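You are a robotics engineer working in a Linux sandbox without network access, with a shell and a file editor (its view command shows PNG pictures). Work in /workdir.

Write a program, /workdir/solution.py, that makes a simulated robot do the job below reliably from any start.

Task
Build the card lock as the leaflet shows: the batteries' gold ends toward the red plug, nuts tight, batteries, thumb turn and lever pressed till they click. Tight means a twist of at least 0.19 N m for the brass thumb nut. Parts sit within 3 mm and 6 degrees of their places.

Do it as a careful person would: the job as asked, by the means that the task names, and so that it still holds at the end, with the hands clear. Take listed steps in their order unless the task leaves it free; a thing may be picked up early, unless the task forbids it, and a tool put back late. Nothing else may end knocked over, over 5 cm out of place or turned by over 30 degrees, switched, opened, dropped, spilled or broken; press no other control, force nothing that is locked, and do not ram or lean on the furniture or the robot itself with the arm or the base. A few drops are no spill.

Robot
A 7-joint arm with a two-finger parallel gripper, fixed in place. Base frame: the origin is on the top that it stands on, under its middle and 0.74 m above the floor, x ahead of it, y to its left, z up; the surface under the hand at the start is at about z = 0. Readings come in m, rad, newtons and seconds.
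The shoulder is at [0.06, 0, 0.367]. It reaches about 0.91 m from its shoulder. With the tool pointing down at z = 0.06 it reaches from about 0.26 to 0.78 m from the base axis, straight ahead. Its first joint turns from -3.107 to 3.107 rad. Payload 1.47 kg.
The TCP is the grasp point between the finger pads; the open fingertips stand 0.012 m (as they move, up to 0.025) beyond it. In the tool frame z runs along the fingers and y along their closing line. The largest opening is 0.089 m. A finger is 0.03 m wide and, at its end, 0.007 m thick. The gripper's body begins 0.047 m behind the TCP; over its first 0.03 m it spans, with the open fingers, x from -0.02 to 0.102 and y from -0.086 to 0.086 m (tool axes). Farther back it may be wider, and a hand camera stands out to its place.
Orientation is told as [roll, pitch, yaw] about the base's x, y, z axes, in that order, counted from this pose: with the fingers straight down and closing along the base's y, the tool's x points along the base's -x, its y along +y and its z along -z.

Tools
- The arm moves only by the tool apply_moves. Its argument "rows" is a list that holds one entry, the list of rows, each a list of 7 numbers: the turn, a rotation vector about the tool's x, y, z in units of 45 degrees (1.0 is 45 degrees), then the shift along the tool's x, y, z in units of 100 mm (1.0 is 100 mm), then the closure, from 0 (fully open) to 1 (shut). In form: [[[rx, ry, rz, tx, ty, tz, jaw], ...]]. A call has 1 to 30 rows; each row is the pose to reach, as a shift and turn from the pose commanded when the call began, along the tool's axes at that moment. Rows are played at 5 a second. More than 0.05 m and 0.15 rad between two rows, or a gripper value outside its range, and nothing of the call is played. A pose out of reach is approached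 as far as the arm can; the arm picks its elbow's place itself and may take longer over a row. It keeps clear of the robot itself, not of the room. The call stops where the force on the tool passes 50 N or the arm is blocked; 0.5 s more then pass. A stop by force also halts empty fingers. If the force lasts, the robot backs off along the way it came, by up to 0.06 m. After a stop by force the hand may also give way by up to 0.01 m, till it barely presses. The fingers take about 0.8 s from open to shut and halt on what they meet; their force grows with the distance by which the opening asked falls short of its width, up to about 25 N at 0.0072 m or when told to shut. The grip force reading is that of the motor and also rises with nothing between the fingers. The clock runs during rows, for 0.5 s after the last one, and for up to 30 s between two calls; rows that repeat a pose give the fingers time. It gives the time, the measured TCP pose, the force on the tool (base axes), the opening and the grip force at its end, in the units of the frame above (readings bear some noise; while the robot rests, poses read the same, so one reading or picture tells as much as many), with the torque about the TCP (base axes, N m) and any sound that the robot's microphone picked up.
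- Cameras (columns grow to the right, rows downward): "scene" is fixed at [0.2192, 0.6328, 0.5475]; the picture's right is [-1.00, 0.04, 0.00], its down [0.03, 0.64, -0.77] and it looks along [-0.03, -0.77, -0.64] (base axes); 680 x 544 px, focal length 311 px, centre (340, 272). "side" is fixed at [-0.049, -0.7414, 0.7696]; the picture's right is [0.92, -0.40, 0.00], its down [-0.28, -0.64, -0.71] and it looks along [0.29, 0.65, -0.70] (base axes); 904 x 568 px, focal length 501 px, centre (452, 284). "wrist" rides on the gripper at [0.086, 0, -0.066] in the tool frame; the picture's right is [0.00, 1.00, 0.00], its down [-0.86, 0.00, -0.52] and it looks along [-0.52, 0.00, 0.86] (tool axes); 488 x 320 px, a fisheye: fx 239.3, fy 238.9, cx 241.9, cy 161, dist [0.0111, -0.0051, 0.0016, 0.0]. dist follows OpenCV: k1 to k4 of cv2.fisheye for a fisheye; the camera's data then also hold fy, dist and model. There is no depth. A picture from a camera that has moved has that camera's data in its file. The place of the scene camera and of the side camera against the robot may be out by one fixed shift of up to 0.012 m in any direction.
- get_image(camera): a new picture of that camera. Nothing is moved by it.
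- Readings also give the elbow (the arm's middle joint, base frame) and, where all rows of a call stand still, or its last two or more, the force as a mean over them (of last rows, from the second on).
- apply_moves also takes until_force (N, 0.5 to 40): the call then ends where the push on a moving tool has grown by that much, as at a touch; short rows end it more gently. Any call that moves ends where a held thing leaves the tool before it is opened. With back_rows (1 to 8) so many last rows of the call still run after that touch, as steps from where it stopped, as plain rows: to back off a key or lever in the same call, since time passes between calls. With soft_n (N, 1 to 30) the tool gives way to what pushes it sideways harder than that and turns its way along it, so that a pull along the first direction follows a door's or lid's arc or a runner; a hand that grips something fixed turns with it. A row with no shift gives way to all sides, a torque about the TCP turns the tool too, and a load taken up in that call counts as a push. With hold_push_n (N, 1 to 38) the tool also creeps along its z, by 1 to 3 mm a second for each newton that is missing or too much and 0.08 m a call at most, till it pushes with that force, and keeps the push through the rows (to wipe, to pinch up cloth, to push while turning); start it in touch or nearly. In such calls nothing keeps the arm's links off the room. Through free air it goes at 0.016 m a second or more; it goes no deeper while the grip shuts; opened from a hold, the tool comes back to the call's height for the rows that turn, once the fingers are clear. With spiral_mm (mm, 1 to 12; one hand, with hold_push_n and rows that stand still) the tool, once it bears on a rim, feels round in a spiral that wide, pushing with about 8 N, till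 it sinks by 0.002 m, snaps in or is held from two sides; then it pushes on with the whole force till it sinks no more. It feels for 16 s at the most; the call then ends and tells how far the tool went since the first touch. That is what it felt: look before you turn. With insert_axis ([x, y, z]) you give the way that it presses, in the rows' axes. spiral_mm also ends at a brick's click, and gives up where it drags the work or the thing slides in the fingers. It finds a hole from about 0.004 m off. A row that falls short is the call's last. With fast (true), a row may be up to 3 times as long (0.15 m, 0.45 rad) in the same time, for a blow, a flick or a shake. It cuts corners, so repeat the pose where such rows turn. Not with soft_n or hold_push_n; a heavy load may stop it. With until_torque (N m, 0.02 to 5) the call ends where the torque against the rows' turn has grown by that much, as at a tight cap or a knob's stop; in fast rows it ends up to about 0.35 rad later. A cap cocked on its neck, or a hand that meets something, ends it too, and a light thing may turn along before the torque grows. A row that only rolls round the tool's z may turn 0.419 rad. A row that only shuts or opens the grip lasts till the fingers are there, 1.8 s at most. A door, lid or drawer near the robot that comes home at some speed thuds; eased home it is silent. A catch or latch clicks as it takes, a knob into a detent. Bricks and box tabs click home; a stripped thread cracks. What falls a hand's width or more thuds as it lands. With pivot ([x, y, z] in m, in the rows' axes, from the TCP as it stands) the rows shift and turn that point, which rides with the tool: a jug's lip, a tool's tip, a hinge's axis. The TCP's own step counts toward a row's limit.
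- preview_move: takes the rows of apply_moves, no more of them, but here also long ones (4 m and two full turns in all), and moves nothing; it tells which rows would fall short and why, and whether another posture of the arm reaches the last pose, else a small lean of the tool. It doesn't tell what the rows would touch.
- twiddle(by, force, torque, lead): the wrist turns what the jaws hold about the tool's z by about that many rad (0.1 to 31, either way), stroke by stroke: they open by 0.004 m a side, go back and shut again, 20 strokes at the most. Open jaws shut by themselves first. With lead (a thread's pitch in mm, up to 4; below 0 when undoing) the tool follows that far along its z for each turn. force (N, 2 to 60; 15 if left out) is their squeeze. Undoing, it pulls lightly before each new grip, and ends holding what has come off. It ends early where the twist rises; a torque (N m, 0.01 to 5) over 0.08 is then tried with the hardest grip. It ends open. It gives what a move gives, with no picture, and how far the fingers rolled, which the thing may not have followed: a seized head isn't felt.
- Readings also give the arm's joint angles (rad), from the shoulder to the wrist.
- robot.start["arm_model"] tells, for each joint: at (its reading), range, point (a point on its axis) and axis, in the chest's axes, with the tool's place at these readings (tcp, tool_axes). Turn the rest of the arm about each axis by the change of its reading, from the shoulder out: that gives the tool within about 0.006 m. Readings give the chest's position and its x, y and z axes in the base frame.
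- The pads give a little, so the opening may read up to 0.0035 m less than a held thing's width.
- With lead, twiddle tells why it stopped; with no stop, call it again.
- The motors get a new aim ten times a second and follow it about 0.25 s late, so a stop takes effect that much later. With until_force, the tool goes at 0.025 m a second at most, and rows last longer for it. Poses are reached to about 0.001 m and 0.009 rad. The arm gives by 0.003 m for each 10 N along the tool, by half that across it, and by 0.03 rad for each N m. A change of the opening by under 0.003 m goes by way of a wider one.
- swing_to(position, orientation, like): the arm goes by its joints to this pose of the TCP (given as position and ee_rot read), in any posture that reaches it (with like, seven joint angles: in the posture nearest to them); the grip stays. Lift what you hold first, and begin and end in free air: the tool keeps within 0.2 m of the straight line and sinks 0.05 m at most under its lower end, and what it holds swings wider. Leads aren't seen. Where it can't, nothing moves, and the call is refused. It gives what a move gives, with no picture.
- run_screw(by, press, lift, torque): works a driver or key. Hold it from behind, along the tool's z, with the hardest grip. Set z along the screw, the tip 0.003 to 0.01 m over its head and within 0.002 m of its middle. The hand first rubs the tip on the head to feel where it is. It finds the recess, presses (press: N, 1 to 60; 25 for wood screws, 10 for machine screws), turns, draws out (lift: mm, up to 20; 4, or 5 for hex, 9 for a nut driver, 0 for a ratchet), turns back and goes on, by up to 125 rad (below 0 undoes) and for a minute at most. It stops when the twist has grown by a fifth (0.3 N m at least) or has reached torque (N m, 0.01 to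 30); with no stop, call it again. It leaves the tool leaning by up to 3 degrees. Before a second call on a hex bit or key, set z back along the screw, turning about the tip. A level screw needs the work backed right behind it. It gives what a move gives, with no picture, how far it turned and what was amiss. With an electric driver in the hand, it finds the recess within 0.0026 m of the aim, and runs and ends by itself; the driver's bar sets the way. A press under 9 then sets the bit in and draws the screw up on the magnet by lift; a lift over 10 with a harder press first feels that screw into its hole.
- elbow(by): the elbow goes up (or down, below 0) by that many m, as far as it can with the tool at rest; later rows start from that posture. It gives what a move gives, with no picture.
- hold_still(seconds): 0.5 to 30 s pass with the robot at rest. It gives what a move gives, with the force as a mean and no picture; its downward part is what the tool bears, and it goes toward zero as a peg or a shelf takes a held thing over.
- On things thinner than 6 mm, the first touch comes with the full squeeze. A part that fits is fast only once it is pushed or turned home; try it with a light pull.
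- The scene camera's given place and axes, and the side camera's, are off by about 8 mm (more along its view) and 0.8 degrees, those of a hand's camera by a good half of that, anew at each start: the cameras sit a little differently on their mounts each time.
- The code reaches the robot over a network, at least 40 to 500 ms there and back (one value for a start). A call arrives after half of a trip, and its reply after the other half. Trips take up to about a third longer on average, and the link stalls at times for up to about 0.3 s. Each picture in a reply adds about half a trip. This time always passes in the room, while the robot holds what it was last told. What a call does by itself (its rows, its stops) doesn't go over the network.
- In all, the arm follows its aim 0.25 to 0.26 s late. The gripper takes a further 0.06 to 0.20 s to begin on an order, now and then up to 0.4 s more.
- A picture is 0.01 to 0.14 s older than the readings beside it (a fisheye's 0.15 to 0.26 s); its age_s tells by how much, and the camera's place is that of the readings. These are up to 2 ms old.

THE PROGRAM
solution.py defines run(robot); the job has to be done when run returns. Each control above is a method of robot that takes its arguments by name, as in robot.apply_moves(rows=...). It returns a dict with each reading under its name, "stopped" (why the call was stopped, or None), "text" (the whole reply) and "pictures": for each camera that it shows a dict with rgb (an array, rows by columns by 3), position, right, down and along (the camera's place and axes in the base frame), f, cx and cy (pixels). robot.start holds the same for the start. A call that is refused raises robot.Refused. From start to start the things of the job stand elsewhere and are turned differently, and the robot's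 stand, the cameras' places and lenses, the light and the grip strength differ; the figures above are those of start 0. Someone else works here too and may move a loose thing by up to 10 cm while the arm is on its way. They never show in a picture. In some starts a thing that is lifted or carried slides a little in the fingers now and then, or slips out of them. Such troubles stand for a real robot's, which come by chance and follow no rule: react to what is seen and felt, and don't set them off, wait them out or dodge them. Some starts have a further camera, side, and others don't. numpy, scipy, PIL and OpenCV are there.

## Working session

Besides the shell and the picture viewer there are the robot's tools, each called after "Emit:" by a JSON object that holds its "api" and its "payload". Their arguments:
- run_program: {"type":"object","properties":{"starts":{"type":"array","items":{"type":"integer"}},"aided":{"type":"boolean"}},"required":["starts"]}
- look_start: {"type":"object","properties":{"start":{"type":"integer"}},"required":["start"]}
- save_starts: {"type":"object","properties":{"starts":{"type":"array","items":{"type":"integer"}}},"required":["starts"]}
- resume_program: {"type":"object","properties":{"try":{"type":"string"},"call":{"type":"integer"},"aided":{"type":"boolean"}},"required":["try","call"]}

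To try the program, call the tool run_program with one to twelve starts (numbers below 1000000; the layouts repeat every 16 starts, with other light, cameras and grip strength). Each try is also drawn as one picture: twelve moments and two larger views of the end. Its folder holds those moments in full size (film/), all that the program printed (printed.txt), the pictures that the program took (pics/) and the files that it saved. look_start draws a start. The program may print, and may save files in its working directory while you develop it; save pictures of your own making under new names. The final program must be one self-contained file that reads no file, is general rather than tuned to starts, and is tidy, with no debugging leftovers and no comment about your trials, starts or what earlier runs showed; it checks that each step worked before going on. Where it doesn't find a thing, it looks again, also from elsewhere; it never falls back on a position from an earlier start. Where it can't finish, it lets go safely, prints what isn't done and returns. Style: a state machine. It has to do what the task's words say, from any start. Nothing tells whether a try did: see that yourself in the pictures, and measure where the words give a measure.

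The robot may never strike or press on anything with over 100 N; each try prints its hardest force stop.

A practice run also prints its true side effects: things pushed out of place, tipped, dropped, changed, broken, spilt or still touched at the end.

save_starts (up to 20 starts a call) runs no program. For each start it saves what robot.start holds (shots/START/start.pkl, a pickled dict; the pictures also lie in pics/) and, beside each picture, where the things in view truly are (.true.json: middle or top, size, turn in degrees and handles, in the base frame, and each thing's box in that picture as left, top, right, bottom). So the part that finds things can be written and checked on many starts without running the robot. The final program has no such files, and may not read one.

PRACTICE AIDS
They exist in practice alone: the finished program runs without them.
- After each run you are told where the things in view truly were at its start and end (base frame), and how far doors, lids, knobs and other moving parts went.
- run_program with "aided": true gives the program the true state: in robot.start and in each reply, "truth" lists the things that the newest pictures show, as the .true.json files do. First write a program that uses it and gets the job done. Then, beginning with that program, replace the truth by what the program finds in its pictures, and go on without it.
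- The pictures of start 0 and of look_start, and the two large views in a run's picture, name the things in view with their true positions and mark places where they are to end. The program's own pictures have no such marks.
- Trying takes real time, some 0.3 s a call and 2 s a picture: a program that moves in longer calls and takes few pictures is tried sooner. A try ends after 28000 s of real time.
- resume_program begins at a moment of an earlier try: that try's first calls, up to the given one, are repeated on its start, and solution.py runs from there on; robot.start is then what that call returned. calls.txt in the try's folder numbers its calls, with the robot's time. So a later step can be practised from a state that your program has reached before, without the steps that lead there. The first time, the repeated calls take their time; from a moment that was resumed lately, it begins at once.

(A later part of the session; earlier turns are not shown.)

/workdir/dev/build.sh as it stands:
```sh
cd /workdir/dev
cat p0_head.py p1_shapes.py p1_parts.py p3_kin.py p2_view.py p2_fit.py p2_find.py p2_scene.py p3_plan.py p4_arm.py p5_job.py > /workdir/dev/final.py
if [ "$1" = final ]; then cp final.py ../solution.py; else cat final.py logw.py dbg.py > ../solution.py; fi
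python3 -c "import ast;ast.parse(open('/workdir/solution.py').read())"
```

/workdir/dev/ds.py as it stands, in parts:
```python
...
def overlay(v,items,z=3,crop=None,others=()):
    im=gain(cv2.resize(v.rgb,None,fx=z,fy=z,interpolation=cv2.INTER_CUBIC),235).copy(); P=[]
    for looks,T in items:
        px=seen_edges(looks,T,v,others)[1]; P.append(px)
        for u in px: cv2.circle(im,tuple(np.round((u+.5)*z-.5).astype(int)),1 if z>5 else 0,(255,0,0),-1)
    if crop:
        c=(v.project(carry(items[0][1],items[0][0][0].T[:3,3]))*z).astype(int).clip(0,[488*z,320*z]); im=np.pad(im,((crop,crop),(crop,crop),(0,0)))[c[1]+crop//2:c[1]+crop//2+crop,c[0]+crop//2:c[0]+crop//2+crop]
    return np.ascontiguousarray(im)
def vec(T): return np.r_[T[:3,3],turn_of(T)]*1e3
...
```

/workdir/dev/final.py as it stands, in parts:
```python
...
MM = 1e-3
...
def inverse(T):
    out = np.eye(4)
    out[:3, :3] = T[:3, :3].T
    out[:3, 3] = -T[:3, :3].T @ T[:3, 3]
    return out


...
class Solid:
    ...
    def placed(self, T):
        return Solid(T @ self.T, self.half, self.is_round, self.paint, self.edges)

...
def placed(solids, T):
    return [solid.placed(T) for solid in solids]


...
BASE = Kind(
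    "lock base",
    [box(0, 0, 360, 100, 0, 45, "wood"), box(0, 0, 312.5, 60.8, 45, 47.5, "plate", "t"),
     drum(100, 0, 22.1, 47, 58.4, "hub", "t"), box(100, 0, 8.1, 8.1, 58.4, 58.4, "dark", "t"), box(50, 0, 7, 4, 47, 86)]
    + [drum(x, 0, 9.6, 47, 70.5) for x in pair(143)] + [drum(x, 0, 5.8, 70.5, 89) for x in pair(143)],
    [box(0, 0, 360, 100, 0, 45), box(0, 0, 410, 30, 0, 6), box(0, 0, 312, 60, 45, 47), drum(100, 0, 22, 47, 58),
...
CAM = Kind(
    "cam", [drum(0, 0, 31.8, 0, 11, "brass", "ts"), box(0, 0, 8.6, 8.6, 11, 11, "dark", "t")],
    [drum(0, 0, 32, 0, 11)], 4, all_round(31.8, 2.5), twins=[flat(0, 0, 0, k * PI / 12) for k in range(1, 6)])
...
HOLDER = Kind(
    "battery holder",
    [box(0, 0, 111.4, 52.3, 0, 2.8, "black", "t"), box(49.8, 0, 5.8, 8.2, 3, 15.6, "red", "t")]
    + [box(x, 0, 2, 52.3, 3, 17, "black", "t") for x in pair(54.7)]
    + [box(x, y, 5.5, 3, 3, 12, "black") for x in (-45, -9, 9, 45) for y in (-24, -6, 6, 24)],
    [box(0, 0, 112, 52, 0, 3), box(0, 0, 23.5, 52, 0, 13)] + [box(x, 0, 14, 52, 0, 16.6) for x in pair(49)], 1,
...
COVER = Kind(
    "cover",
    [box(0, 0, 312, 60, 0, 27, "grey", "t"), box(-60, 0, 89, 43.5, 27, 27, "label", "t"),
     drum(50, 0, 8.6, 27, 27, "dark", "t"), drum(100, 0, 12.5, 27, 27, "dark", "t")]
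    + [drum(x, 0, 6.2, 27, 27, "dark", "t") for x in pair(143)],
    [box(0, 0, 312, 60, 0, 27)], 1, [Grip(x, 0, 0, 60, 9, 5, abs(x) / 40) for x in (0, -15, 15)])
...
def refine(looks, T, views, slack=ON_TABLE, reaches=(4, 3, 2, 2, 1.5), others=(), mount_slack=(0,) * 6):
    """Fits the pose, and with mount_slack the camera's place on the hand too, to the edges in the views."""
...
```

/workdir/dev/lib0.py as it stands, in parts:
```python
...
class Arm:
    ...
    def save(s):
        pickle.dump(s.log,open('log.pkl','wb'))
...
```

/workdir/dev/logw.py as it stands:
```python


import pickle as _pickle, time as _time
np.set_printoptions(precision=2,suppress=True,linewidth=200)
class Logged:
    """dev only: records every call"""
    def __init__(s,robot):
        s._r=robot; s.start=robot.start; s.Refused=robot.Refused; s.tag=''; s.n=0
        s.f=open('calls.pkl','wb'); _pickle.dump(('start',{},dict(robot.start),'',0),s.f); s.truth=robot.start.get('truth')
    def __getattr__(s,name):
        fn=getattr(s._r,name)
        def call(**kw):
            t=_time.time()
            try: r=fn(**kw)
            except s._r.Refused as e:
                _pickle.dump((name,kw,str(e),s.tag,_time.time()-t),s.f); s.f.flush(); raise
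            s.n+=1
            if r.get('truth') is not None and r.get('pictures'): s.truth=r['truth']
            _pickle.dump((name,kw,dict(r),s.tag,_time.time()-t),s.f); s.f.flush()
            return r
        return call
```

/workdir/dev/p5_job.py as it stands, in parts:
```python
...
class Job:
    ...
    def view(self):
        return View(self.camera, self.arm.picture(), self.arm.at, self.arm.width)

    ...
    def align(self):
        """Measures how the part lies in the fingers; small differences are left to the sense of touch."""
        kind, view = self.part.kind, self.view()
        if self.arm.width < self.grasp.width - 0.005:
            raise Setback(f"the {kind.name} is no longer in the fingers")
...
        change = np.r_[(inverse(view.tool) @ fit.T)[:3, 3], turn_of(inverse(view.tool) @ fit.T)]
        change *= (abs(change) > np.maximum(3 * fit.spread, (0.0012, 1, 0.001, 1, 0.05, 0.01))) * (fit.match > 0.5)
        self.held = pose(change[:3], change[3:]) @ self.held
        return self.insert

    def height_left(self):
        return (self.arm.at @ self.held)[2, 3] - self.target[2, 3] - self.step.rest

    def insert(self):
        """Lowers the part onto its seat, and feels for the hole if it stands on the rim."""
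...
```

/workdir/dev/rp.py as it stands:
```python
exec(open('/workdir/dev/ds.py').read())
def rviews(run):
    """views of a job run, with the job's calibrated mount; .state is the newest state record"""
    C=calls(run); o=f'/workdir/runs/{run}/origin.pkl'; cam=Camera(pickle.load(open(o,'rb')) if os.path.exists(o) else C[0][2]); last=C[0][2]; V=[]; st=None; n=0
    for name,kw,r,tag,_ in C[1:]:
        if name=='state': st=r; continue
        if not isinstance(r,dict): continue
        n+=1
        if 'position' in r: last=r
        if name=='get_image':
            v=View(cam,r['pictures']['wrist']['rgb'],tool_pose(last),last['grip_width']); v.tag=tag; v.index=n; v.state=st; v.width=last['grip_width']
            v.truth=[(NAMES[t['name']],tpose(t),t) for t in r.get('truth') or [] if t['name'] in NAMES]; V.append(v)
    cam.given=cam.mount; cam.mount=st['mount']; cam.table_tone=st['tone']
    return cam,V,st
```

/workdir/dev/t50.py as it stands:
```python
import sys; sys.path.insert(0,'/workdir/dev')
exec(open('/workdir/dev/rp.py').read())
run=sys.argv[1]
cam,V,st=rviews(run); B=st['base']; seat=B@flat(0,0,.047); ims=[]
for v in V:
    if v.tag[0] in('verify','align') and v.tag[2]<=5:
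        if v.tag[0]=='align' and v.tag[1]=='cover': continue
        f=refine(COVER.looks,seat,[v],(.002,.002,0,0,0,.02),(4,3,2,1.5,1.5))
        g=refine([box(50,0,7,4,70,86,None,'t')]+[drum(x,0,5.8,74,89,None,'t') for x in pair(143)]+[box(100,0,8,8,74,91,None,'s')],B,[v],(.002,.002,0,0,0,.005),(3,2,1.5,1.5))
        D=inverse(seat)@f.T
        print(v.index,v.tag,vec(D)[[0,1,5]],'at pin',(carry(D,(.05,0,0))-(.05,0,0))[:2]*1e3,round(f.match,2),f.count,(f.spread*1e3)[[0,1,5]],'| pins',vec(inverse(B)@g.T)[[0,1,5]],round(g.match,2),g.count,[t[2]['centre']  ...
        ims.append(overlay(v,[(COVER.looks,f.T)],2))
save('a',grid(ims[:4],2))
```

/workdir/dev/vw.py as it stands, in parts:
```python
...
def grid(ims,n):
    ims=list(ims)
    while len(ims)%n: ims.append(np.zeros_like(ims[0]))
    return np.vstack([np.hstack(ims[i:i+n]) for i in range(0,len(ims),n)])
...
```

```bash
cd /workdir; cut -c1-220 runs/024_start55/log.txt | grep -v "^#.*\(survey\|choose\|approach\|take\|bring\)"; python3 dev/t50.py 024_start55
```

```text
#431 centre cover t0 r0
    #432 t647 z78.6 F[ 0. -0. -2.] w59.8 d[0.3 0.2 1.4] r[ 2. -5.  5.]  
    #433 t649 z78.5 F[-0.  0. -3.] w59.8 d[1.1 0.1 1.3] r[ 0. -2.  5.] TOUCH 
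    #434 t650 z79.2 F[ 1. -1. -2.] w59.8 d[-0.1  0.4  2. ] r[5. 5. 3.]  
    #435 t652 z79.9 F[-0. -1. -3.] w59.8 d[-1.2  0.8  2.7] r[5. 5. 1.] TOUCH 
    #436 t653 z77.9 F[-0.  0. -2.] w59.8 d[-0.1 -0.3  0.7] r[ 0. -1.  1.]  
    #437 t655 z78.4 F[-1.  0. -2.] w59.8 d[-0.1  1.   1.2] r[-0. -2. -2.] TOUCH 
    #438 t656 z78.6 F[-1. -0. -2.] w59.8 d[0.8 0.5 1.4] r[ 0. -1.  1.]  
    #439 t658 z79.2 F[ 1.  1. -4.] w59.8 d[ 0.9 -1.   2. ] r[-0. -4. -2.] TOUCH 
    #440 t660 z78.5 F[-0.  1. -2.] w59.8 d[-1.2 -0.4  1.3] r[-7.  2.  2.]  
    #441 t660 z78.6 F[-0. -0. -2.] w59.8 d[ 0.5 -0.   1.4] r[-8.  4.  2.]  
    #442 t661 z78.6 F[-1. -0. -3.] w59.8 d[ 0.5 -0.   1.4] r[-8.  4.  2.]  
    #443 t662 z78.6 F[-1.  0. -2.] w59.8 d[ 0.5 -0.   1.4] r[-8.  4.  2.]  
    #444 t663 z78.9 F[ 0. -0. -2.] w59.8 d[-0.7  0.5  1.7] r[-8.  4.  2.]  
    #445 t664 z78.9 F[ 1. -1. -4.] w59.8 d[-0.1 -1.   1.7] r[-7.  2.  2.]  
    #446 t665 z78.9 F[-0.  0. -3.] w59.8 d[-0.2 -1.   1.7] r[-8.  4.  2.]  
    #447 t666 z78.3 F[-0.  0. -2.] w59.8 d[-0.8  0.3  1.1] r[-8.  4.  2.]  
    #448 t667 z78.6 F[ 1. -0. -3.] w59.8 d[ 0.1 -0.2  1.4] r[-8.  4.  2.]  
#448 release cover t667 r15
    #449 t669 z78.8 F[ 0. -0.  0.] w68.8 d[0.5 0.2 1.6] r[-8.  4.  2.]  
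    #450 t670 z88.6 F[0. 0. 0.] w68.8  
    #451 t671 z128.8 F[-0.  1. -0.] w68.8  
#451 verify cover t671 r17
#467 align nut t701 r41
    inhand [ 0.3  0.2 -0.3] tilt 1
#469 insert nut t702 r43
    #470 t704 z124.6 F[-0. -1. -1.] w23.9 d[ 0.9 -0.2 21.1] r[-4. -0.  5.]  
    #471 t705 z121.3 F[ 1. -0. -0.] w23.9 d[-0.2  0.2 17.7] r[-4.  0. -3.]  
    #472 t706 z117.1 F[ 0. -1. -1.] w23.0 d[-0.3  0.6 13.5] r[-4.  0. -3.] TOUCH 
    #473 t716 z107.9 F[1. 0. 0.] w23.0 d[ 1.3 -2.2  4.3] r[ 2. -4. -4.] stopped in row 6: it sank and bears again, or is held from two sides; the commanded pose is now the measured one {'the tool went since the first tou
#473 tighten nut t716 r54
    #474 t778 z106.2 F[ 0.  1. -0.] w35.4 d[3.2 0.3 2.7] r[ -17.  -11. 1209.]  {'fingers rolled': 20.769, 'strokes': 7}
    #475 t854 z102.1 F[ 0. -0.  0.] w35.4 d[-1.6  1.4 -1.5] r[   17.   -22. -2869.] the twist at the wrist rose to the torque asked for {'fingers rolled': 17.61, 'strokes': 8}
#475 release nut t854 r141
    #476 t855 z112.2 F[ 0.  0. -0.] w35.4  
    #477 t856 z152.7 F[-0. -1.  1.] w35.4  
#477 verify nut t856 r143
#493 set_down nut t878 r157
    #496 t884 z28.5 F[-1.  1.  0.] w23.2 d[ 136.7 -473.8  -73.8] r[ -2.  -0. 267.] TOUCH 
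#517 align nut t917 r185
    inhand [-0.6  0.2  0. ] tilt 0
#519 insert nut t918 r186
    #520 t920 z125.3 F[-0.  0.  0.] w24.7 d[-0.   0.1 21.4] r[1. 2. 1.]  
    #521 t921 z121.3 F[ 0.  0. -1.] w24.7 d[ 0.2  0.2 17.4] r[1. 2. 1.]  
    #522 t923 z117.0 F[0. 1. 1.] w24.7 d[-0.  -0.9 13.1] r[1. 2. 1.] TOUCH 
    #523 t927 z105.7 F[ 1. -2.  1.] w23.4 d[ 3.3 -1.   1.8] r[-6. -4. -0.] stopped in row 6: it sank and bears again, or is held from two sides; the commanded pose is now the measured one {'the tool went since the first 
#523 tighten nut t927 r192
    #524 t996 z102.3 F[-0. -1. -0.] w35.3 d[ 0.8 -3.4 -1.6] r[  -14.     7. -1061.]  {'fingers rolled': 19.897, 'strokes': 7}
    #525 t1072 z99.3 F[-0.  0.  1.] w35.3 d[ 2.8  0.4 -4.7] r[  1.  17. 431.] the twist at the wrist rose to the torque asked for {'fingers rolled': 18.239, 'strokes': 8}
#525 release nut t1072 r270
    #526 t1073 z110.0 F[ 1. -0.  1.] w35.6  
    #527 t1074 z148.9 F[-0. -0.  0.] w35.6  
#527 verify nut t1074 r272
#545 align thumb turn t1100 r288
    inhand [-0.3  0.3 -0. ] tilt 0
#547 insert thumb turn t1101 r290
    #548 t1103 z139.0 F[ 0. -0. -0.] w10.9 d[ 0.7  0.2 20.7] r[2. 0. 6.]  
    #549 t1104 z133.7 F[-0.  1. -1.] w10.9 d[-0.1 -0.8 15.4] r[ 0.  2. -3.]  
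    #550 t1106 z129.7 F[1. 0. 0.] w10.9 d[-0.4  0.1 11.4] r[ 2.  2. -3.] TOUCH 
    #551 t1112 z116.0 F[ 0. -0.  0.] w10.9 d[ 0.6 -2.7 -2.3] r[  4. -12.  -4.] stopped in row 6: it sank and bears again, or is held from two sides; the commanded pose is now the measured one {'the tool went since the fi
#551 release thumb turn t1112 r296
    #552 t1114 z116.0 F[ 0. -0.  1.] w10.9 d[ 0.6 -2.8 -2.3] r[  3. -12.  -5.] TOUCH 
    #553 t1115 z115.9 F[-0. -0. -1.] w17.3 d[ 0.5 -2.8 -2.4] r[  3. -12.  -5.]  
    #554 t1116 z126.2 F[-0. -0. -0.] w17.3  
    #555 t1118 z165.8 F[-0.  0.  0.] w17.3  
#555 verify thumb turn t1118 r299
#573 align lever t1141 r315
    inhand [-0.   0.1  0. ] tilt 0
#575 insert lever t1142 r317
    #576 t1144 z142.9 F[ 0. -1. -2.] w15.6 d[ 0.6 -0.1 25.2] r[ 3. -0. -1.]  
    #577 t1145 z138.9 F[-0. -0. -1.] w15.6 d[ 0.   0.1 21.5] r[-5. -0.  4.]  
    #578 t1149 z120.3 F[ 0.  0. -3.] w15.6 d[0.4 0.  2.9] r[-5. -2.  4.] TOUCH {'heard': 'snap'}
#578 release lever t1149 r321
    #579 t1151 z120.3 F[-1. -0.  0.] w15.6 d[0.3 0.1 2.9] r[-5. -0.  4.] TOUCH 
    #580 t1152 z120.4 F[0. 0. 1.] w24.0 d[-0.1 -0.3  2.8] r[-0. -4. -1.]  
    #581 t1154 z130.2 F[-0. -0.  0.] w24.0  
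    #582 t1155 z170.3 F[ 0. -1. -1.] w24.0  
#582 verify lever t1155 r324
#584 finish  t1156 r326
23 ('verify', 'cover', 5) [-0.3   0.08  1.93] at pin [-0.3   0.17] 0.89 227 [0.06 0.03 0.42] | pins [-0.31 -0.16  0.08] 0.81 16 [[0.276, -0.2, 0.061]]
39 ('align', 'nut', 4) [ 0.43 -0.15  3.84] at pin [0.43 0.04] 0.7 89 [0.05 0.13 1.32] | pins [ 0.11  0.2  -0.18] 0.66 12 [[0.276, -0.2, 0.061]]
49 ('verify', 'nut', 4) [ 0.04 -0.39  0.66] at pin [ 0.04 -0.36] 0.81 184 [0.04 0.06 0.87] | pins [ 0.18  0.56 -0.5 ] 0.8 10 [[0.276, -0.2, 0.061]]
89 ('align', 'nut', 3) [ 0.4   0.25 -1.23] at pin [0.4  0.19] 0.78 171 [0.04 0.05 0.6 ] | pins [0.21 0.03 1.62] 0.58 46 [[0.276, -0.2, 0.061]]
99 ('verify', 'nut', 3) [ 0.31  0.3  -2.23] at pin [0.31 0.19] 0.81 244 [0.05 0.04 0.45] | pins [ 0.35  0.13 -5.33] 0.53 39 [[0.276, -0.2, 0.06]]
117 ('align', 'thumb turn', 2) [ 0.21 -0.18  4.95] at pin [0.21 0.07] 0.79 317 [0.05 0.03 0.37] | pins [ 0.29  0.47 -1.23] 0.6 49 [[0.276, -0.2, 0.06]]
127 ('verify', 'thumb turn', 2) [ 0.36 -0.1   3.97] at pin [0.36 0.1 ] 0.81 307 [0.05 0.03 0.39] | pins [ 0.78 -0.67  5.07] 0.64 44 [[0.276, -0.2, 0.06]]
145 ('align', 'lever', 1) [ 0.42 -0.03  6.09] at pin [0.42 0.27] 0.77 268 [0.07 0.05 0.62] | pins [ 1.33 -0.41 -0.94] 0.57 41 [[0.276, -0.2, 0.06]]
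154 ('verify', 'lever', 1) [ 0.26 -0.03  4.07] at pin [0.26 0.17] 0.77 262 [0.07 0.05 0.61] | pins [ 0.91 -0.53  2.96] 0.56 40 [[0.276, -0.2, 0.06]]
```

```bash
cd /workdir
python3 - <<'E'
p='dev/p5_job.py'; s=open(p).read()
a=s.index('        fit = refine(placed(kind.looks, self.held)'); b=s.index('        change = np.r_[')
s=s[:a]+'''        is_large = kind in (HOLDER, COVER)
        slack = (0.002 * is_large, 0.0003, 0.003, 0, 0.04 * is_large, 0.1 * (kind is CAM))
        fit = refine(placed(kind.looks, self.held), view.tool, [view], slack, (8, 6, 4, 3, 2, 1.5))
'''+s[b:]
s=s.replace('''            print("centre", miss / MM, self.height_left() / MM)\n''','')
open(p,'w').write(s)
E
rm -f dev/exp.py; bash dev/build.sh; sed -n '/def align/,/def height_left/p' dev/p5_job.py; grep -B1 -A3 "^#.* approach" runs/020_start55/log.txt | grep -A1 approach | grep -B1 survey | head -40
```

```text
    def align(self):
        """Measures how the part lies in the fingers; small differences are left to the sense of touch."""
        kind, view = self.part.kind, self.view()
        if self.arm.width < self.grasp.width - 0.005:
            raise Setback(f"the {kind.name} is no longer in the fingers")
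        is_large = kind in (HOLDER, COVER)
        slack = (0.002 * is_large, 0.0003, 0.003, 0, 0.04 * is_large, 0.1 * (kind is CAM))
        fit = refine(placed(kind.looks, self.held), view.tool, [view], slack, (8, 6, 4, 3, 2, 1.5))
        change = np.r_[(inverse(view.tool) @ fit.T)[:3, 3], turn_of(inverse(view.tool) @ fit.T)]
        change *= (abs(change) > np.maximum(3 * fit.spread, (0.0012, 1, 0.001, 1, 0.05, 0.01))) * (fit.match > 0.5)
        self.held = pose(change[:3], change[3:]) @ self.held
        return self.insert

    def height_left(self):
#166 approach battery holder t257 r231
#173 survey battery holder t268 r242
--
#174 approach battery holder t269 r242
#181 survey battery holder t279 r252
--
#182 approach battery holder t280 r253
#189 survey battery holder t290 r262
--
#190 approach battery holder t291 r263
#197 survey battery holder t301 r272
--
#198 approach battery holder t302 r273
#205 survey battery holder t311 r282
--
#206 approach battery holder t312 r283
#213 survey battery holder t322 r292
--
#214 approach battery holder t323 r293
#221 survey battery holder t333 r302
--
#222 approach battery holder t334 r302
#229 survey battery holder t344 r311
--
#230 approach battery holder t345 r311
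#237 survey battery holder t354 r321
```

Emit:
{"api": "run_program", "payload": {"starts": [48,49,51,52], "aided": true}}

```text
start 48: the program ran to its end; ended at 1666 s after 844 calls; force stops 11, the hardest at 50 N; side effects: none; picture: runs/025_start48/film.png
truly, at the start (base frame, m): square spindle middle [0.236, -0.31, 0.027], turned -90.0 degrees; brass cam middle [0.211, -0.373, 0.006], turned 2.0 degrees; motor unit middle [0.146, -0.501, 0.009], turned -99.0 degrees; reader board middle [0.28, 0.424, 0.007], turned 78.0 degrees; battery holder middle [0.198, 0.288, 0.009], turned 173.0 degrees; lock cover middle [0.419, -0.046, 0.014], turned -93.0 degrees; blue battery middle [0.479, 0.322, 0.007], turned 132.0 degrees; blue battery middle [0.44, 0.17, 0.007], turned -67.0 degrees; blue battery middle [0.084, 0.323, 0.007], turned -54.0 degrees; blue battery middle [0.187, 0.188, 0.007], turned 134.0 degrees; brass thumb nut middle [0.328, 0.155, 0.007], turned 45.0 degrees; brass thumb nut middle [0.152, -0.114, 0.007], turned -12.0 degrees; thumb turn middle [0.224, -0.471, 0.014], turned -150.0 degrees; lever handle middle [0.4, -0.387, 0.02], turned -128.0 degrees; leaflet middle [0.598, -0.005, 0.133], turned -90.0 degrees
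truly, at the end (base frame, m): square spindle middle [0.276, 0.044, 0.069], turned 89.0 degrees; brass cam middle [0.276, 0.05, 0.057], turned 89.0 degrees; motor unit middle [0.276, -0.006, 0.056], turned 90.0 degrees; reader board middle [0.271, -0.033, 0.061], turned 90.0 degrees; battery holder middle [0.356, -0.144, 0.009], turned 87.0 degrees; lock cover middle [0.419, -0.046, 0.014], turned -93.0 degrees; blue battery middle [0.479, 0.322, 0.007], turned 132.0 degrees; blue battery middle [0.44, 0.17, 0.007], turned -67.0 degrees; blue battery middle [0.084, 0.323, 0.007], turned -54.0 degrees; blue battery middle [0.187, 0.188, 0.007], turned 134.0 degrees; brass thumb nut middle [0.328, 0.155, 0.007], turned 45.0 degrees; brass thumb nut middle [0.152, -0.114, 0.007], turned -12.0 degrees; thumb turn middle [0.224, -0.471, 0.014], turned -150.0 degrees; lever handle middle [0.4, -0.387, 0.02], turned -128.0 degrees; leaflet middle [0.598, -0.005, 0.133], turned -90.0 degrees
motor unit 0.91 0.40 1.0 False
spindle 0.49 0.78 2.1 False
cam 0.58 0.49 1.9 False
reader board 0.48 0.61 0.4 False
Setback: the arm was stopped: the force on the tool passed its limit at 50 N (the readings are from after the stop); the commanded pose is now the measured one
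Setback: the battery holder doesn't go on
Setback: the arm was stopped: the force on the tool passed its limit at 50 N (the readings are from after the stop); the commanded pose is now the measured one
Setback: the arm was stopped: the force on the tool passed its limit at 50 N (the readings are from after the stop); the commanded pose is now the measured one
Setback: the battery holder doesn't go on
Setback: the battery holder doesn't go on
Setback: the arm was stopped: the force on the tool passed its limit at 50 N (the readings are from after the stop); the commanded pose is now the measured one
Setback: the battery holder doesn't go on
Setback: the arm was stopped: the force on the tool passed its limit at 50 N (the readings are from after the stop); the commanded pose is now the measured one
Setback: the battery holder doesn't go on
Setback: the arm was stopped: the force on the tool passed its limit at 50 N (the readings are from after the stop); the commanded pose is now the measured one
Setback: the part slipped out of the fingers
Setback: the battery holder doesn't go on
Setback: the arm was stopped: the force on the tool passed its limit at 50 N (the readings are from after the stop); the commanded pose is now the measured one
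Setback: the battery holder doesn't go on
Setback: the battery holder doesn't go on
Setback: the arm was stopped: the force on the tool passed its limit at 50 N (the readings are from after the stop); the commanded pose is now the measured one
Setback: the arm was stopped: the force on the tool passed its limit at 50 N (the readings are from after the stop); the commanded pose is now the measured one
Setback: the battery holder doesn't go on
Setback: the arm was stopped: the force on the tool passed its limit at 50 N (the readings are from after the stop); the commanded pose is now the measured one
Setback: the part slipped out of the fingers
Setback: a pose was out of reach
Setback: no grasp for the battery holder
Setback: no grasp for the battery holder
Setback: no grasp for the battery holder
Not done: battery holder, battery, battery, battery, battery, cover, nut, nut, thumb turn, lever

start 49: the program ran to its end; ended at 896 s after 524 calls; force stops 0; side effects: none; picture: runs/025_start49/film.png
truly, at the start (base frame, m): square spindle middle [0.236, -0.41, 0.027], turned -90.0 degrees; brass cam middle [0.44, -0.645, 0.006], turned -97.0 degrees; motor unit middle [0.176, -0.364, 0.009], turned -8.0 degrees; reader board middle [0.198, 0.358, 0.007], turned 165.0 degrees; battery holder middle [0.235, 0.226, 0.009], turned -71.0 degrees; lock cover middle [0.396, -0.162, 0.014], turned 87.0 degrees; blue battery middle [0.313, 0.246, 0.007], turned 64.0 degrees; blue battery middle [0.329, 0.148, 0.011], turned -17.0 degrees; blue battery middle [0.463, 0.168, 0.007], turned 83.0 degrees; blue battery middle [0.426, 0.259, 0.007], turned 89.0 degrees; brass thumb nut middle [0.488, 0.226, 0.007], turned 9.0 degrees; brass thumb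 nut middle [0.111, -0.541, 0.007], turned -128.0 degrees; thumb turn middle [0.235, -0.603, 0.014], turned -63.0 degrees; lever handle middle [0.39, -0.493, 0.02], turned 73.0 degrees
truly, at the end (base frame, m): square spindle middle [0.276, -0.25, 0.07], turned -90.0 degrees; brass cam middle [0.44, -0.645, 0.006], turned -97.0 degrees; motor unit middle [0.276, -0.201, 0.056], turned 90.0 degrees; reader board middle [0.198, 0.358, 0.007], turned 165.0 degrees; battery holder middle [0.235, 0.226, 0.009], turned -71.0 degrees; lock cover middle [0.396, -0.162, 0.014], turned 87.0 degrees; blue battery middle [0.313, 0.246, 0.007], turned 64.0 degrees; blue battery middle [0.329, 0.148, 0.011], turned -17.0 degrees; blue battery middle [0.463, 0.168, 0.007], turned 83.0 degrees; blue battery middle [0.426, 0.259, 0.007], turned 89.0 degrees; brass thumb nut middle [0.488, 0.226, 0.007], turned 9.0 degrees; brass thumb nut middle [0.111, -0.541, 0.007], turned -128.0 degrees; thumb turn middle [0.235, -0.603, 0.014], turned -63.0 degrees; lever handle middle [0.39, -0.493, 0.02], turned 73.0 degrees; leaflet middle [0.567, -0.146, 0.133], turned -86.0 degrees
motor unit 0.91 0.91 0.3 False
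spindle 0.22 0.82 1.5 False
Setback: the spindle isn't on its seat
Setback: the fingers closed to 0 mm on the spindle
Setback: the fingers closed to 0 mm on the spindle
Setback: the fingers closed to 0 mm on the spindle
Setback: the fingers closed to 0 mm on the spindle
Setback: the fingers closed to 0 mm on the spindle
Setback: the fingers closed to 0 mm on the spindle
Setback: the fingers closed to 0 mm on the spindle
Setback: the fingers closed to 0 mm on the spindle
Setback: the fingers closed to 0 mm on the spindle
Setback: the fingers closed to 0 mm on the spindle
Setback: the fingers closed to 0 mm on the spindle
Setback: the fingers closed to 0 mm on the spindle
Setback: the fingers closed to 0 mm on the spindle
Setback: the fingers closed to 0 mm on the spindle
Setback: the fingers closed to 0 mm on the spindle
Setback: the fingers closed to 0 mm on the spindle
Setback: the fingers closed to 0 mm on the spindle
Setback: the fingers closed to 0 mm on the spindle
Setback: the fingers closed to 0 mm on the spindle
Setback: the fingers closed to 0 mm on the spindle
Setback: the fingers closed to 0 mm on the spindle
Setback: the fingers closed to 0 mm on the spindle
Setback: the fingers closed to 0 mm on the spindle
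Setback: the fingers closed to 0 mm on the spindle
Not done: spindle, cam, reader board, battery holder, battery, battery, battery, battery, cover, nut, nut, thumb turn, lever

start 51: the program ran to its end; ended at 1479 s after 673 calls; force stops 0; side effects: none; picture: runs/025_start51/film.png
truly, at the start (base frame, m): square spindle middle [0.236, -0.46, 0.027], turned -90.0 degrees; brass cam middle [0.078, -0.255, 0.006], turned -167.0 degrees; motor unit middle [0.373, -0.617, 0.009], turned 157.0 degrees; reader board middle [0.466, 0.139, 0.007], turned -113.0 degrees; battery holder middle [0.201, 0.065, 0.009], turned -63.0 degrees; lock cover middle [0.429, -0.218, 0.014], turned -89.0 degrees; blue battery middle [0.425, 0.3, 0.007], turned -115.0 degrees; blue battery middle [0.316, 0.264, 0.007], turned -76.0 degrees; blue battery middle [0.166, 0.203, 0.007], turned -68.0 degrees; blue battery middle [0.288, 0.326, 0.007], turned -140.0 degrees; brass thumb nut middle [0.367, 0.229, 0.007], turned 53.0 degrees; brass thumb nut middle [0.132, -0.39, 0.007], turned 144.0 degrees; thumb turn middle [0.272, -0.601, 0.014], turned -159.0 degrees; lever handle middle [0.346, -0.439, 0.02], turned 17.0 degrees; leaflet middle [0.597, -0.222, 0.133], turned -89.0 degrees
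truly, at the end (base frame, m): square spindle middle [0.276, -0.3, 0.07], turned -89.0 degrees; brass cam middle [0.276, -0.3, 0.064], turned -89.0 degrees; motor unit middle [0.276, -0.249, 0.056], turned 90.0 degrees; reader board middle [0.275, -0.208, 0.059], turned -90.0 degrees; battery holder middle [0.276, -0.126, 0.056], turned -90.0 degrees; lock cover middle [0.276, -0.2, 0.06], turned -90.0 degrees; blue battery middle [0.291, -0.099, 0.058], turned -90.0 degrees; blue battery middle [0.261, -0.099, 0.058], turned -91.0 degrees; blue battery middle [0.291, -0.153, 0.058], turned -90.0 degrees; blue battery middle [0.261, -0.153, 0.058], turned -89.0 degrees; brass thumb nut middle [0.276, -0.057, 0.081], turned -7.0 degrees; brass thumb nut middle [0.276, -0.343, 0.081], turned 147.0 degrees; thumb turn middle [0.276, -0.25, 0.088], turned -90.0 degrees; lever handle middle [0.326, -0.3, 0.094], turned -90.0 degrees; leaflet middle [0.597, -0.222, 0.133], turned -89.0 degrees
motor unit 0.90 0.88 0.4 False
spindle 0.55 0.78 1.0 False
cam 0.75 0.71 0.7 False
reader board 0.66 0.87 0.7 False
battery holder 0.89 0.66 1.0 False
battery 0.81 0.56 0.4 True
battery 0.81 0.56 0.6 True
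battery 0.85 0.57 0.5 True
battery 0.84 0.54 0.1 True
cover 1.11 0.92 0.5 False
nut 0.71 0.83 0.2 False
nut 0.77 0.83 0.5 False
thumb turn 0.80 0.64 0.7 True
lever 0.83 0.70 0.4 True
The lock is built.

start 52: the program ran to its end; ended at 802 s after 495 calls; force stops 0; side effects: none; picture: runs/025_start52/film.png
truly, at the start (base frame, m): square spindle middle [0.236, -0.41, 0.027], turned -90.0 degrees; brass cam middle [0.083, -0.329, 0.006], turned -32.0 degrees; motor unit middle [0.232, -0.577, 0.009], turned -25.0 degrees; reader board middle [0.482, 0.227, 0.007], turned -174.0 degrees; battery holder middle [0.19, 0.06, 0.009], turned 64.0 degrees; lock cover middle [0.395, -0.167, 0.014], turned -93.0 degrees; blue battery middle [0.39, 0.021, 0.007], turned 1.0 degrees; blue battery middle [0.207, 0.225, 0.007], turned 110.0 degrees; blue battery middle [0.509, 0.105, 0.007], turned -132.0 degrees; blue battery middle [0.238, 0.381, 0.007], turned 14.0 degrees; brass thumb nut middle [0.514, 0.162, 0.007], turned -91.0 degrees; brass thumb nut middle [0.318, -0.444, 0.007], turned 51.0 degrees; thumb turn middle [0.104, -0.462, 0.014], turned -60.0 degrees; lever handle middle [0.416, -0.519, 0.02], turned 24.0 degrees
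truly, at the end (base frame, m): square spindle middle [0.276, -0.25, 0.07], turned -90.0 degrees; brass cam middle [0.083, -0.329, 0.006], turned -32.0 degrees; motor unit middle [0.276, -0.201, 0.056], turned 90.0 degrees; reader board middle [0.482, 0.227, 0.007], turned -174.0 degrees; battery holder middle [0.19, 0.06, 0.009], turned 64.0 degrees; lock cover middle [0.395, -0.167, 0.014], turned -93.0 degrees; blue battery middle [0.39, 0.021, 0.007], turned 1.0 degrees; blue battery middle [0.207, 0.225, 0.007], turned 110.0 degrees; blue battery middle [0.509, 0.105, 0.007], turned -132.0 degrees; blue battery middle [0.238, 0.381, 0.007], turned 14.0 degrees; brass thumb nut middle [0.514, 0.162, 0.007], turned -91.0 degrees; brass thumb nut middle [0.318, -0.444, 0.007], turned 51.0 degrees; thumb turn middle [0.104, -0.462, 0.014], turned -60.0 degrees; lever handle middle [0.416, -0.519, 0.02], turned 24.0 degrees; leaflet middle [0.589, -0.154, 0.133], turned -90.0 degrees
motor unit 0.92 0.91 0.6 False
spindle 0.25 0.91 1.5 False
Setback: the spindle isn't on its seat
Setback: the fingers closed to 0 mm on the spindle
Setback: the fingers closed to 0 mm on the spindle
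Setback: the fingers closed to 0 mm on the spindle
Setback: the fingers closed to 0 mm on the spindle
Setback: the fingers closed to 0 mm on the spindle
Setback: the fingers closed to 0 mm on the spindle
Setback: the fingers closed to 0 mm on the spindle
Setback: the fingers closed to 0 mm on the spindle
Setback: the fingers closed to 0 mm on the spindle
Setback: the fingers closed to 0 mm on the spindle
Setback: the fingers closed to 0 mm on the spindle
Setback: the fingers closed to 0 mm on the spindle
Setback: the fingers closed to 0 mm on the spindle
Setback: the fingers closed to 0 mm on the spindle
Setback: the fingers closed to 0 mm on the spindle
Setback: the fingers closed to 0 mm on the spindle
Setback: the fingers closed to 0 mm on the spindle
Setback: the fingers closed to 0 mm on the spindle
Setback: the fingers closed to 0 mm on the spindle
Setback: the fingers closed to 0 mm on the spindle
Setback: the fingers closed to 0 mm on the spindle
Setback: the fingers closed to 0 mm on the spindle
Setback: the fingers closed to 0 mm on the spindle
Setback: the fingers closed to 0 mm on the spindle
Not done: spindle, cam, reader board, battery holder, battery, battery, battery, battery, cover, nut, nut, thumb turn, lever
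```

```bash
cd /workdir
cut -c1-200 runs/025_start48/log.txt | head -75; grep -h "DROP\|inhand" runs/025_start*/log.txt | cut -c1-250
```

```text
#0 find_lock motor unit t0 r0
#8 calibrate motor unit t10 r12
#27 survey motor unit t39 r61
#31 survey motor unit t60 r69
#34 survey motor unit t63 r72
#38 survey motor unit t69 r78
#41 survey motor unit t73 r82
#41 choose motor unit t73 r82
#45 approach motor unit t84 r86
#53 take motor unit t94 r93
#56 bring motor unit t98 r96
#58 align motor unit t102 r99
    inhand [-0.1 -0.1  0.1] tilt 0
#60 insert motor unit t103 r101
    #61 t105 z125.2 F[-1.  0.  0.] w25.8 d[-0.2 -0.2 45.4] r[ 2. -2.  2.]  
    #62 t106 z120.8 F[ 0.  0. -1.] w25.8 d[ 0.   0.8 41. ] r[-3.  2. -3.]  
    #63 t112 z88.6 F[0. 0. 1.] w25.8 d[-0.1 -0.4  8.8] r[-4.  2. -4.] TOUCH 
    #64 t128 z88.4 F[-2.  0. 13.] w25.8 d[-3.7 -0.9  8.6] r[ 4.  5. 13.]  {'the tool went since the first touch': [-0.0011, 0.0035, -0.0002]}
    #65 t131 z131.2 F[ 1. -0. -1.] w25.8 d[ 0.1 -0.2 51.4] r[ -5.  -3. -17.]  
#65 align motor unit t131 r123
    inhand [ 0.5 -0.1  0.3] tilt 1
#67 insert motor unit t132 r125
    #68 t134 z124.2 F[-0. -0. -0.] w25.8 d[ 0.6 -0.2 45.5] r[-0.  2.  0.]  
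    #69 t135 z119.2 F[ 0.  0. -0.] w25.8 d[ 0.2  0.2 40.5] r[-0.  2.  0.]  
    #70 t140 z88.4 F[0. 1. 2.] w25.8 d[0.5 0.2 9.7] r[ 0.  2. -7.] TOUCH 
    #71 t154 z81.2 F[ 0. -1. -0.] w25.8 d[5.7 0.2 2.5] r[-0. -7. -3.] stopped in row 6: the force on the tool passed its limit at 50 N (the readings are from after the stop); the commanded pose is now
#71 release motor unit t154 r140
    #72 t155 z81.2 F[ 0.  0. -0.] w34.1 d[5.8 0.1 2.5] r[-0. -7. -5.]  {'stops so far': '1, the hardest at 50 N'}
    #73 t156 z91.0 F[ 1. -0.  1.] w34.1  {'stops so far': '1, the hardest at 50 N'}
    #74 t158 z130.8 F[ 0. -0.  0.] w34.1  {'stops so far': '1, the hardest at 50 N'}
#74 verify motor unit t158 r142
    #75 t159 z130.7 F[ 1.  0. -0.] w34.1  {'stops so far': '1, the hardest at 50 N'}
#76 survey spindle t159 r144
#76 choose spindle t159 r144
    #77 t161 z130.7 F[ 1. -1. -0.] w28.0  {'stops so far': '1, the hardest at 50 N'}
    #78 t162 z147.9 F[ 1. -0. -0.] w28.0  {'stops so far': '1, the hardest at 50 N'}
    #79 t164 z112.6 F[-1. -1.  1.] w28.0  {'stops so far': '1, the hardest at 50 N'}
#79 approach spindle t164 r146
    #80 t165 z112.8 F[ 1.  0. -1.] w28.0  {'stops so far': '1, the hardest at 50 N'}
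    #82 t167 z98.2 F[ 0. -0.  1.] w28.0  {'stops so far': '1, the hardest at 50 N'}
    #83 t168 z77.8 F[-1.  0.  0.] w28.0  {'stops so far': '1, the hardest at 50 N'}
    #84 t170 z78.0 F[-1.  0. -0.] w28.0  {'stops so far': '1, the hardest at 50 N'}
    #86 t172 z57.4 F[-0. -1. -1.] w28.0  {'stops so far': '1, the hardest at 50 N'}
    #87 t174 z52.2 F[0. 0. 0.] w28.0  {'stops so far': '1, the hardest at 50 N'}
#87 take spindle t174 r153
    #88 t175 z52.2 F[ 0.  1. -1.] w8.0  {'stops so far': '1, the hardest at 50 N'}
    #89 t176 z71.9 F[0. 0. 0.] w8.0 d[309.  -40.7 -23.3] r[   0.    3. 1564.]  {'stops so far': '1, the hardest at 50 N'}
    #90 t178 z111.6 F[ 0.  0. -1.] w8.0 d[309.6 -40.3  16.4] r[   0.    3. 1564.]  {'stops so far': '1, the hardest at 50 N'}
#90 bring spindle t178 r156
    #91 t181 z199.6 F[-0. -1. -0.] w8.0 d[-114.1   51.3  104.4] r[    3.     1. -1140.]  {'stops so far': '1, the hardest at 50 N'}
    #92 t183 z120.1 F[-1.  0. -1.] w8.0 d[ 0.1  0.6 24.9] r[2. 0. 1.]  {'stops so far': '1, the hardest at 50 N'}
#92 align spindle t183 r159
    inhand [ 0.3  0.2 -0. ] tilt 0
    #93 t184 z120.2 F[ 0. -0. -0.] w8.0 d[-0.3  1.1 25. ] r[ 4. -0. -1.]  {'stops so far': '1, the hardest at 50 N'}
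#94 insert spindle t184 r161
    #95 t186 z112.6 F[ 0.  0. -0.] w8.0 d[ 0.1  1.3 17.4] r[ 4. -0. -3.]  {'stops so far': '1, the hardest at 50 N'}
    #96 t188 z108.0 F[ 0. -0.  0.] w8.0 d[ 0.3 -2.8 12.8] r[-9. -0.  7.]  {'stops so far': '1, the hardest at 50 N'}
    #97 t190 z95.0 F[0. 1. 1.] w8.0 d[-0.6  0.  -0.2] r[-3.  3. -1.] TOUCH {'stops so far': '1, the hardest at 50 N'}
#97 release spindle t190 r164
    #98 t192 z94.9 F[ 1.  0. -0.] w16.1 d[-0.5  0.3 -0.3] r[ 2. -3. -1.]  {'stops so far': '1, the hardest at 50 N'}
    #99 t192 z104.2 F[-1.  0.  0.] w16.1  {'stops so far': '1, the hardest at 50 N'}
    #100 t194 z144.4 F[1. 0. 1.] w16.1  {'stops so far': '1, the hardest at 50 N'}
#100 verify spindle t194 r166
    #101 t195 z144.3 F[ 0. -0. -0.] w16.1  {'stops so far': '1, the hardest at 50 N'}
#102 survey cam t195 r168
#102 choose cam t195 r168
    #103 t198 z144.3 F[-0.  0.  1.] w43.9  {'stops so far': '1, the hardest at 50 N'}
    #104 t200 z152.4 F[-0.  0.  0.] w43.9  {'stops so far': '1, the hardest at 50 N'}
    #105 t202 z86.8 F[-1. -1.  0.] w43.9  {'stops so far': '1, the hardest at 50 N'}
#105 approach cam t202 r172
    #106 t203 z86.8 F[-0.  0. -0.] w43.9  {'stops so far': '1, the hardest at 50 N'}
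    #108 t204 z72.8 F[-0. -0. -0.] w43.9  {'stops so far': '1, the hardest at 50 N'}
    #109 t206 z52.5 F[0. 1. 1.] w43.9  {'stops so far': '1, the hardest at 50 N'}
    #110 t207 z52.6 F[-0. -0.  0.] w43.9  {'stops so far': '1, the hardest at 50 N'}
    #112 t210 z31.7 F[ 0. -0. -1.] w43.9  {'stops so far': '1, the hardest at 50 N'}
    inhand [-0.1 -0.1  0.1] tilt 0
    inhand [ 0.5 -0.1  0.3] tilt 1
    inhand [ 0.3  0.2 -0. ] tilt 0
    inhand [ 0.5 -0.6 -0.3] tilt 0
    inhand [-0.2  0.1  0.2] tilt 0
    inhand [-0.3 -0.  -0.2] tilt 3
    inhand [ 3.1 -0.1 26.9] tilt 27
    inhand [ 2.6 -0.4 26.4] tilt 27
    inhand [ 2.9  0.2 25. ] tilt 27
    inhand [ 2.7  0.1 26.8] tilt 27
    inhand [ 3.8 -0.2 26.5] tilt 27
    inhand [ 3.3  0.1 26.2] tilt 27
    inhand [ 2.5  0.2 25.1] tilt 27
    inhand [ 3.  -0.3 24.4] tilt 27
    inhand [ 3.1 -0.1 24.4] tilt 27
    inhand [ 3.7  0.2 25.9] tilt 27
    inhand [ 3.4  0.2 25.2] tilt 27
    inhand [ 4.3 -0.1 23.1] tilt 27
    inhand [ 2.9  0.  26.7] tilt 27
    inhand [ 3.3 -0.1 26.5] tilt 27
    inhand [ 3. -0. 25.] tilt 27
    inhand [-3.1  1.3  8.8] tilt 8
    DROP [{'name': 'battery holder', 'centre': [0.304, -0.126, 0.063], 'size': [0.112, 0.052, 0.017], 'yaw': 77.0, 'tilt': 21, 'foot_top_z': [0.043, 0.083]}] [ 0.3  -0.13  0.11]
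    inhand [ 2.3 -0.5 25. ] tilt 28
    inhand [ 4.8 -0.9 14.3] tilt 26
    inhand [ 3.4  0.1 15.8] tilt 28
    inhand [ 3.3  0.5 25.4] tilt 27
    inhand [ 2.6 -0.1 25.4] tilt 27
    inhand [ 0.5  0.5 26.7] tilt 27
    inhand [ 2.7 -0.  26. ] tilt 27
    inhand [ 2.7  0.2 25.8] tilt 27
    inhand [ 2.5  0.1 26.8] tilt 27
    inhand [ 3.3  0.7 26.5] tilt 27
    inhand [ 2.6 -0.3 26.6] tilt 27
    inhand [ 3.7 -0.3 22.7] tilt 27
    inhand [-3.   0.3  7.3] tilt 6
    DROP [{'name': 'battery holder', 'centre': [0.293, -0.126, 0.077], 'size': [0.112, 0.052, 0.017], 'yaw': 73.0, 'tilt': 27, 'foot_top_z': [0.058, 0.097]}] [ 0.31 -0.13  0.11]
    inhand [ 0.6 -0.1  2. ] tilt 0
    inhand [ 1.2 -0.4  0. ] tilt 0
    inhand [-0.4 -0.3  0.3] tilt 0
    inhand [-0.   0.2 -0. ] tilt 0
    inhand [ 0.1  0.  -0.3] tilt 0
    inhand [-0.7  0.2  0.3] tilt 0
    inhand [ 0.6 -0.5 -0. ] tilt 0
    inhand [ 0.  -0.2 -0.1] tilt 0
    inhand [ 0.4 -0.3  0.9] tilt 1
    inhand [0.8 0.5 0.3] tilt 0
    inhand [-0.3  0.7  0.2] tilt 3
    inhand [ 1.  -0.   1.4] tilt 0
    inhand [-0.  -0.2  0.2] tilt 1
    inhand [ 0.  -0.1  0.7] tilt 0
    inhand [-0.6 -0.4 -0.1] tilt 0
    inhand [0.7 0.5 0.2] tilt 1
    inhand [ 0.5 -0.2 -0. ] tilt 0
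    inhand [ 0.9 -0.6  0.6] tilt 0
```

```bash
cd /workdir && cat > dev/t51.py <<'E'
import sys; sys.path.insert(0,'/workdir/dev')
exec(open('/workdir/dev/rp.py').read())
cam,V,st=rviews('025_start48')
print(vec(st['base']),vec(inverse(cam.given)@cam.mount))
for v in V[:10]: print(v.index,v.tag,vec(v.state['base']) if v.state['base'] is not None else None)
save('a',grid([overlay(v,[(BASE.looks,st['base'])],1) for v in V[:9]],3))
E
python3 dev/t51.py
```

```text
[ 275.94  -50.12    0.      0.      0.   1570.2 ] [-2.98 -1.42 -4.71 -2.65 -1.14 -4.73]
5 ('find_lock', 'motor unit', 14) None
8 ('find_lock', 'motor unit', 14) None
12 ('calibrate', 'motor unit', 14) [ 273.99  -54.53    0.      0.      0.   1563.74]
15 ('calibrate', 'motor unit', 14) [ 273.99  -54.53    0.      0.      0.   1563.74]
18 ('calibrate', 'motor unit', 14) [ 273.99  -54.53    0.      0.      0.   1563.74]
21 ('calibrate', 'motor unit', 14) [ 273.99  -54.53    0.      0.      0.   1563.74]
24 ('calibrate', 'motor unit', 14) [ 273.99  -54.53    0.      0.      0.   1563.74]
27 ('calibrate', 'motor unit', 14) [ 273.99  -54.53    0.      0.      0.   1563.74]
31 ('survey', 'motor unit', 14) [ 275.94  -50.12    0.      0.      0.   1570.2 ]
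34 ('survey', 'motor unit', 14) [ 275.94  -50.12    0.      0.      0.   1570.2 ]
```

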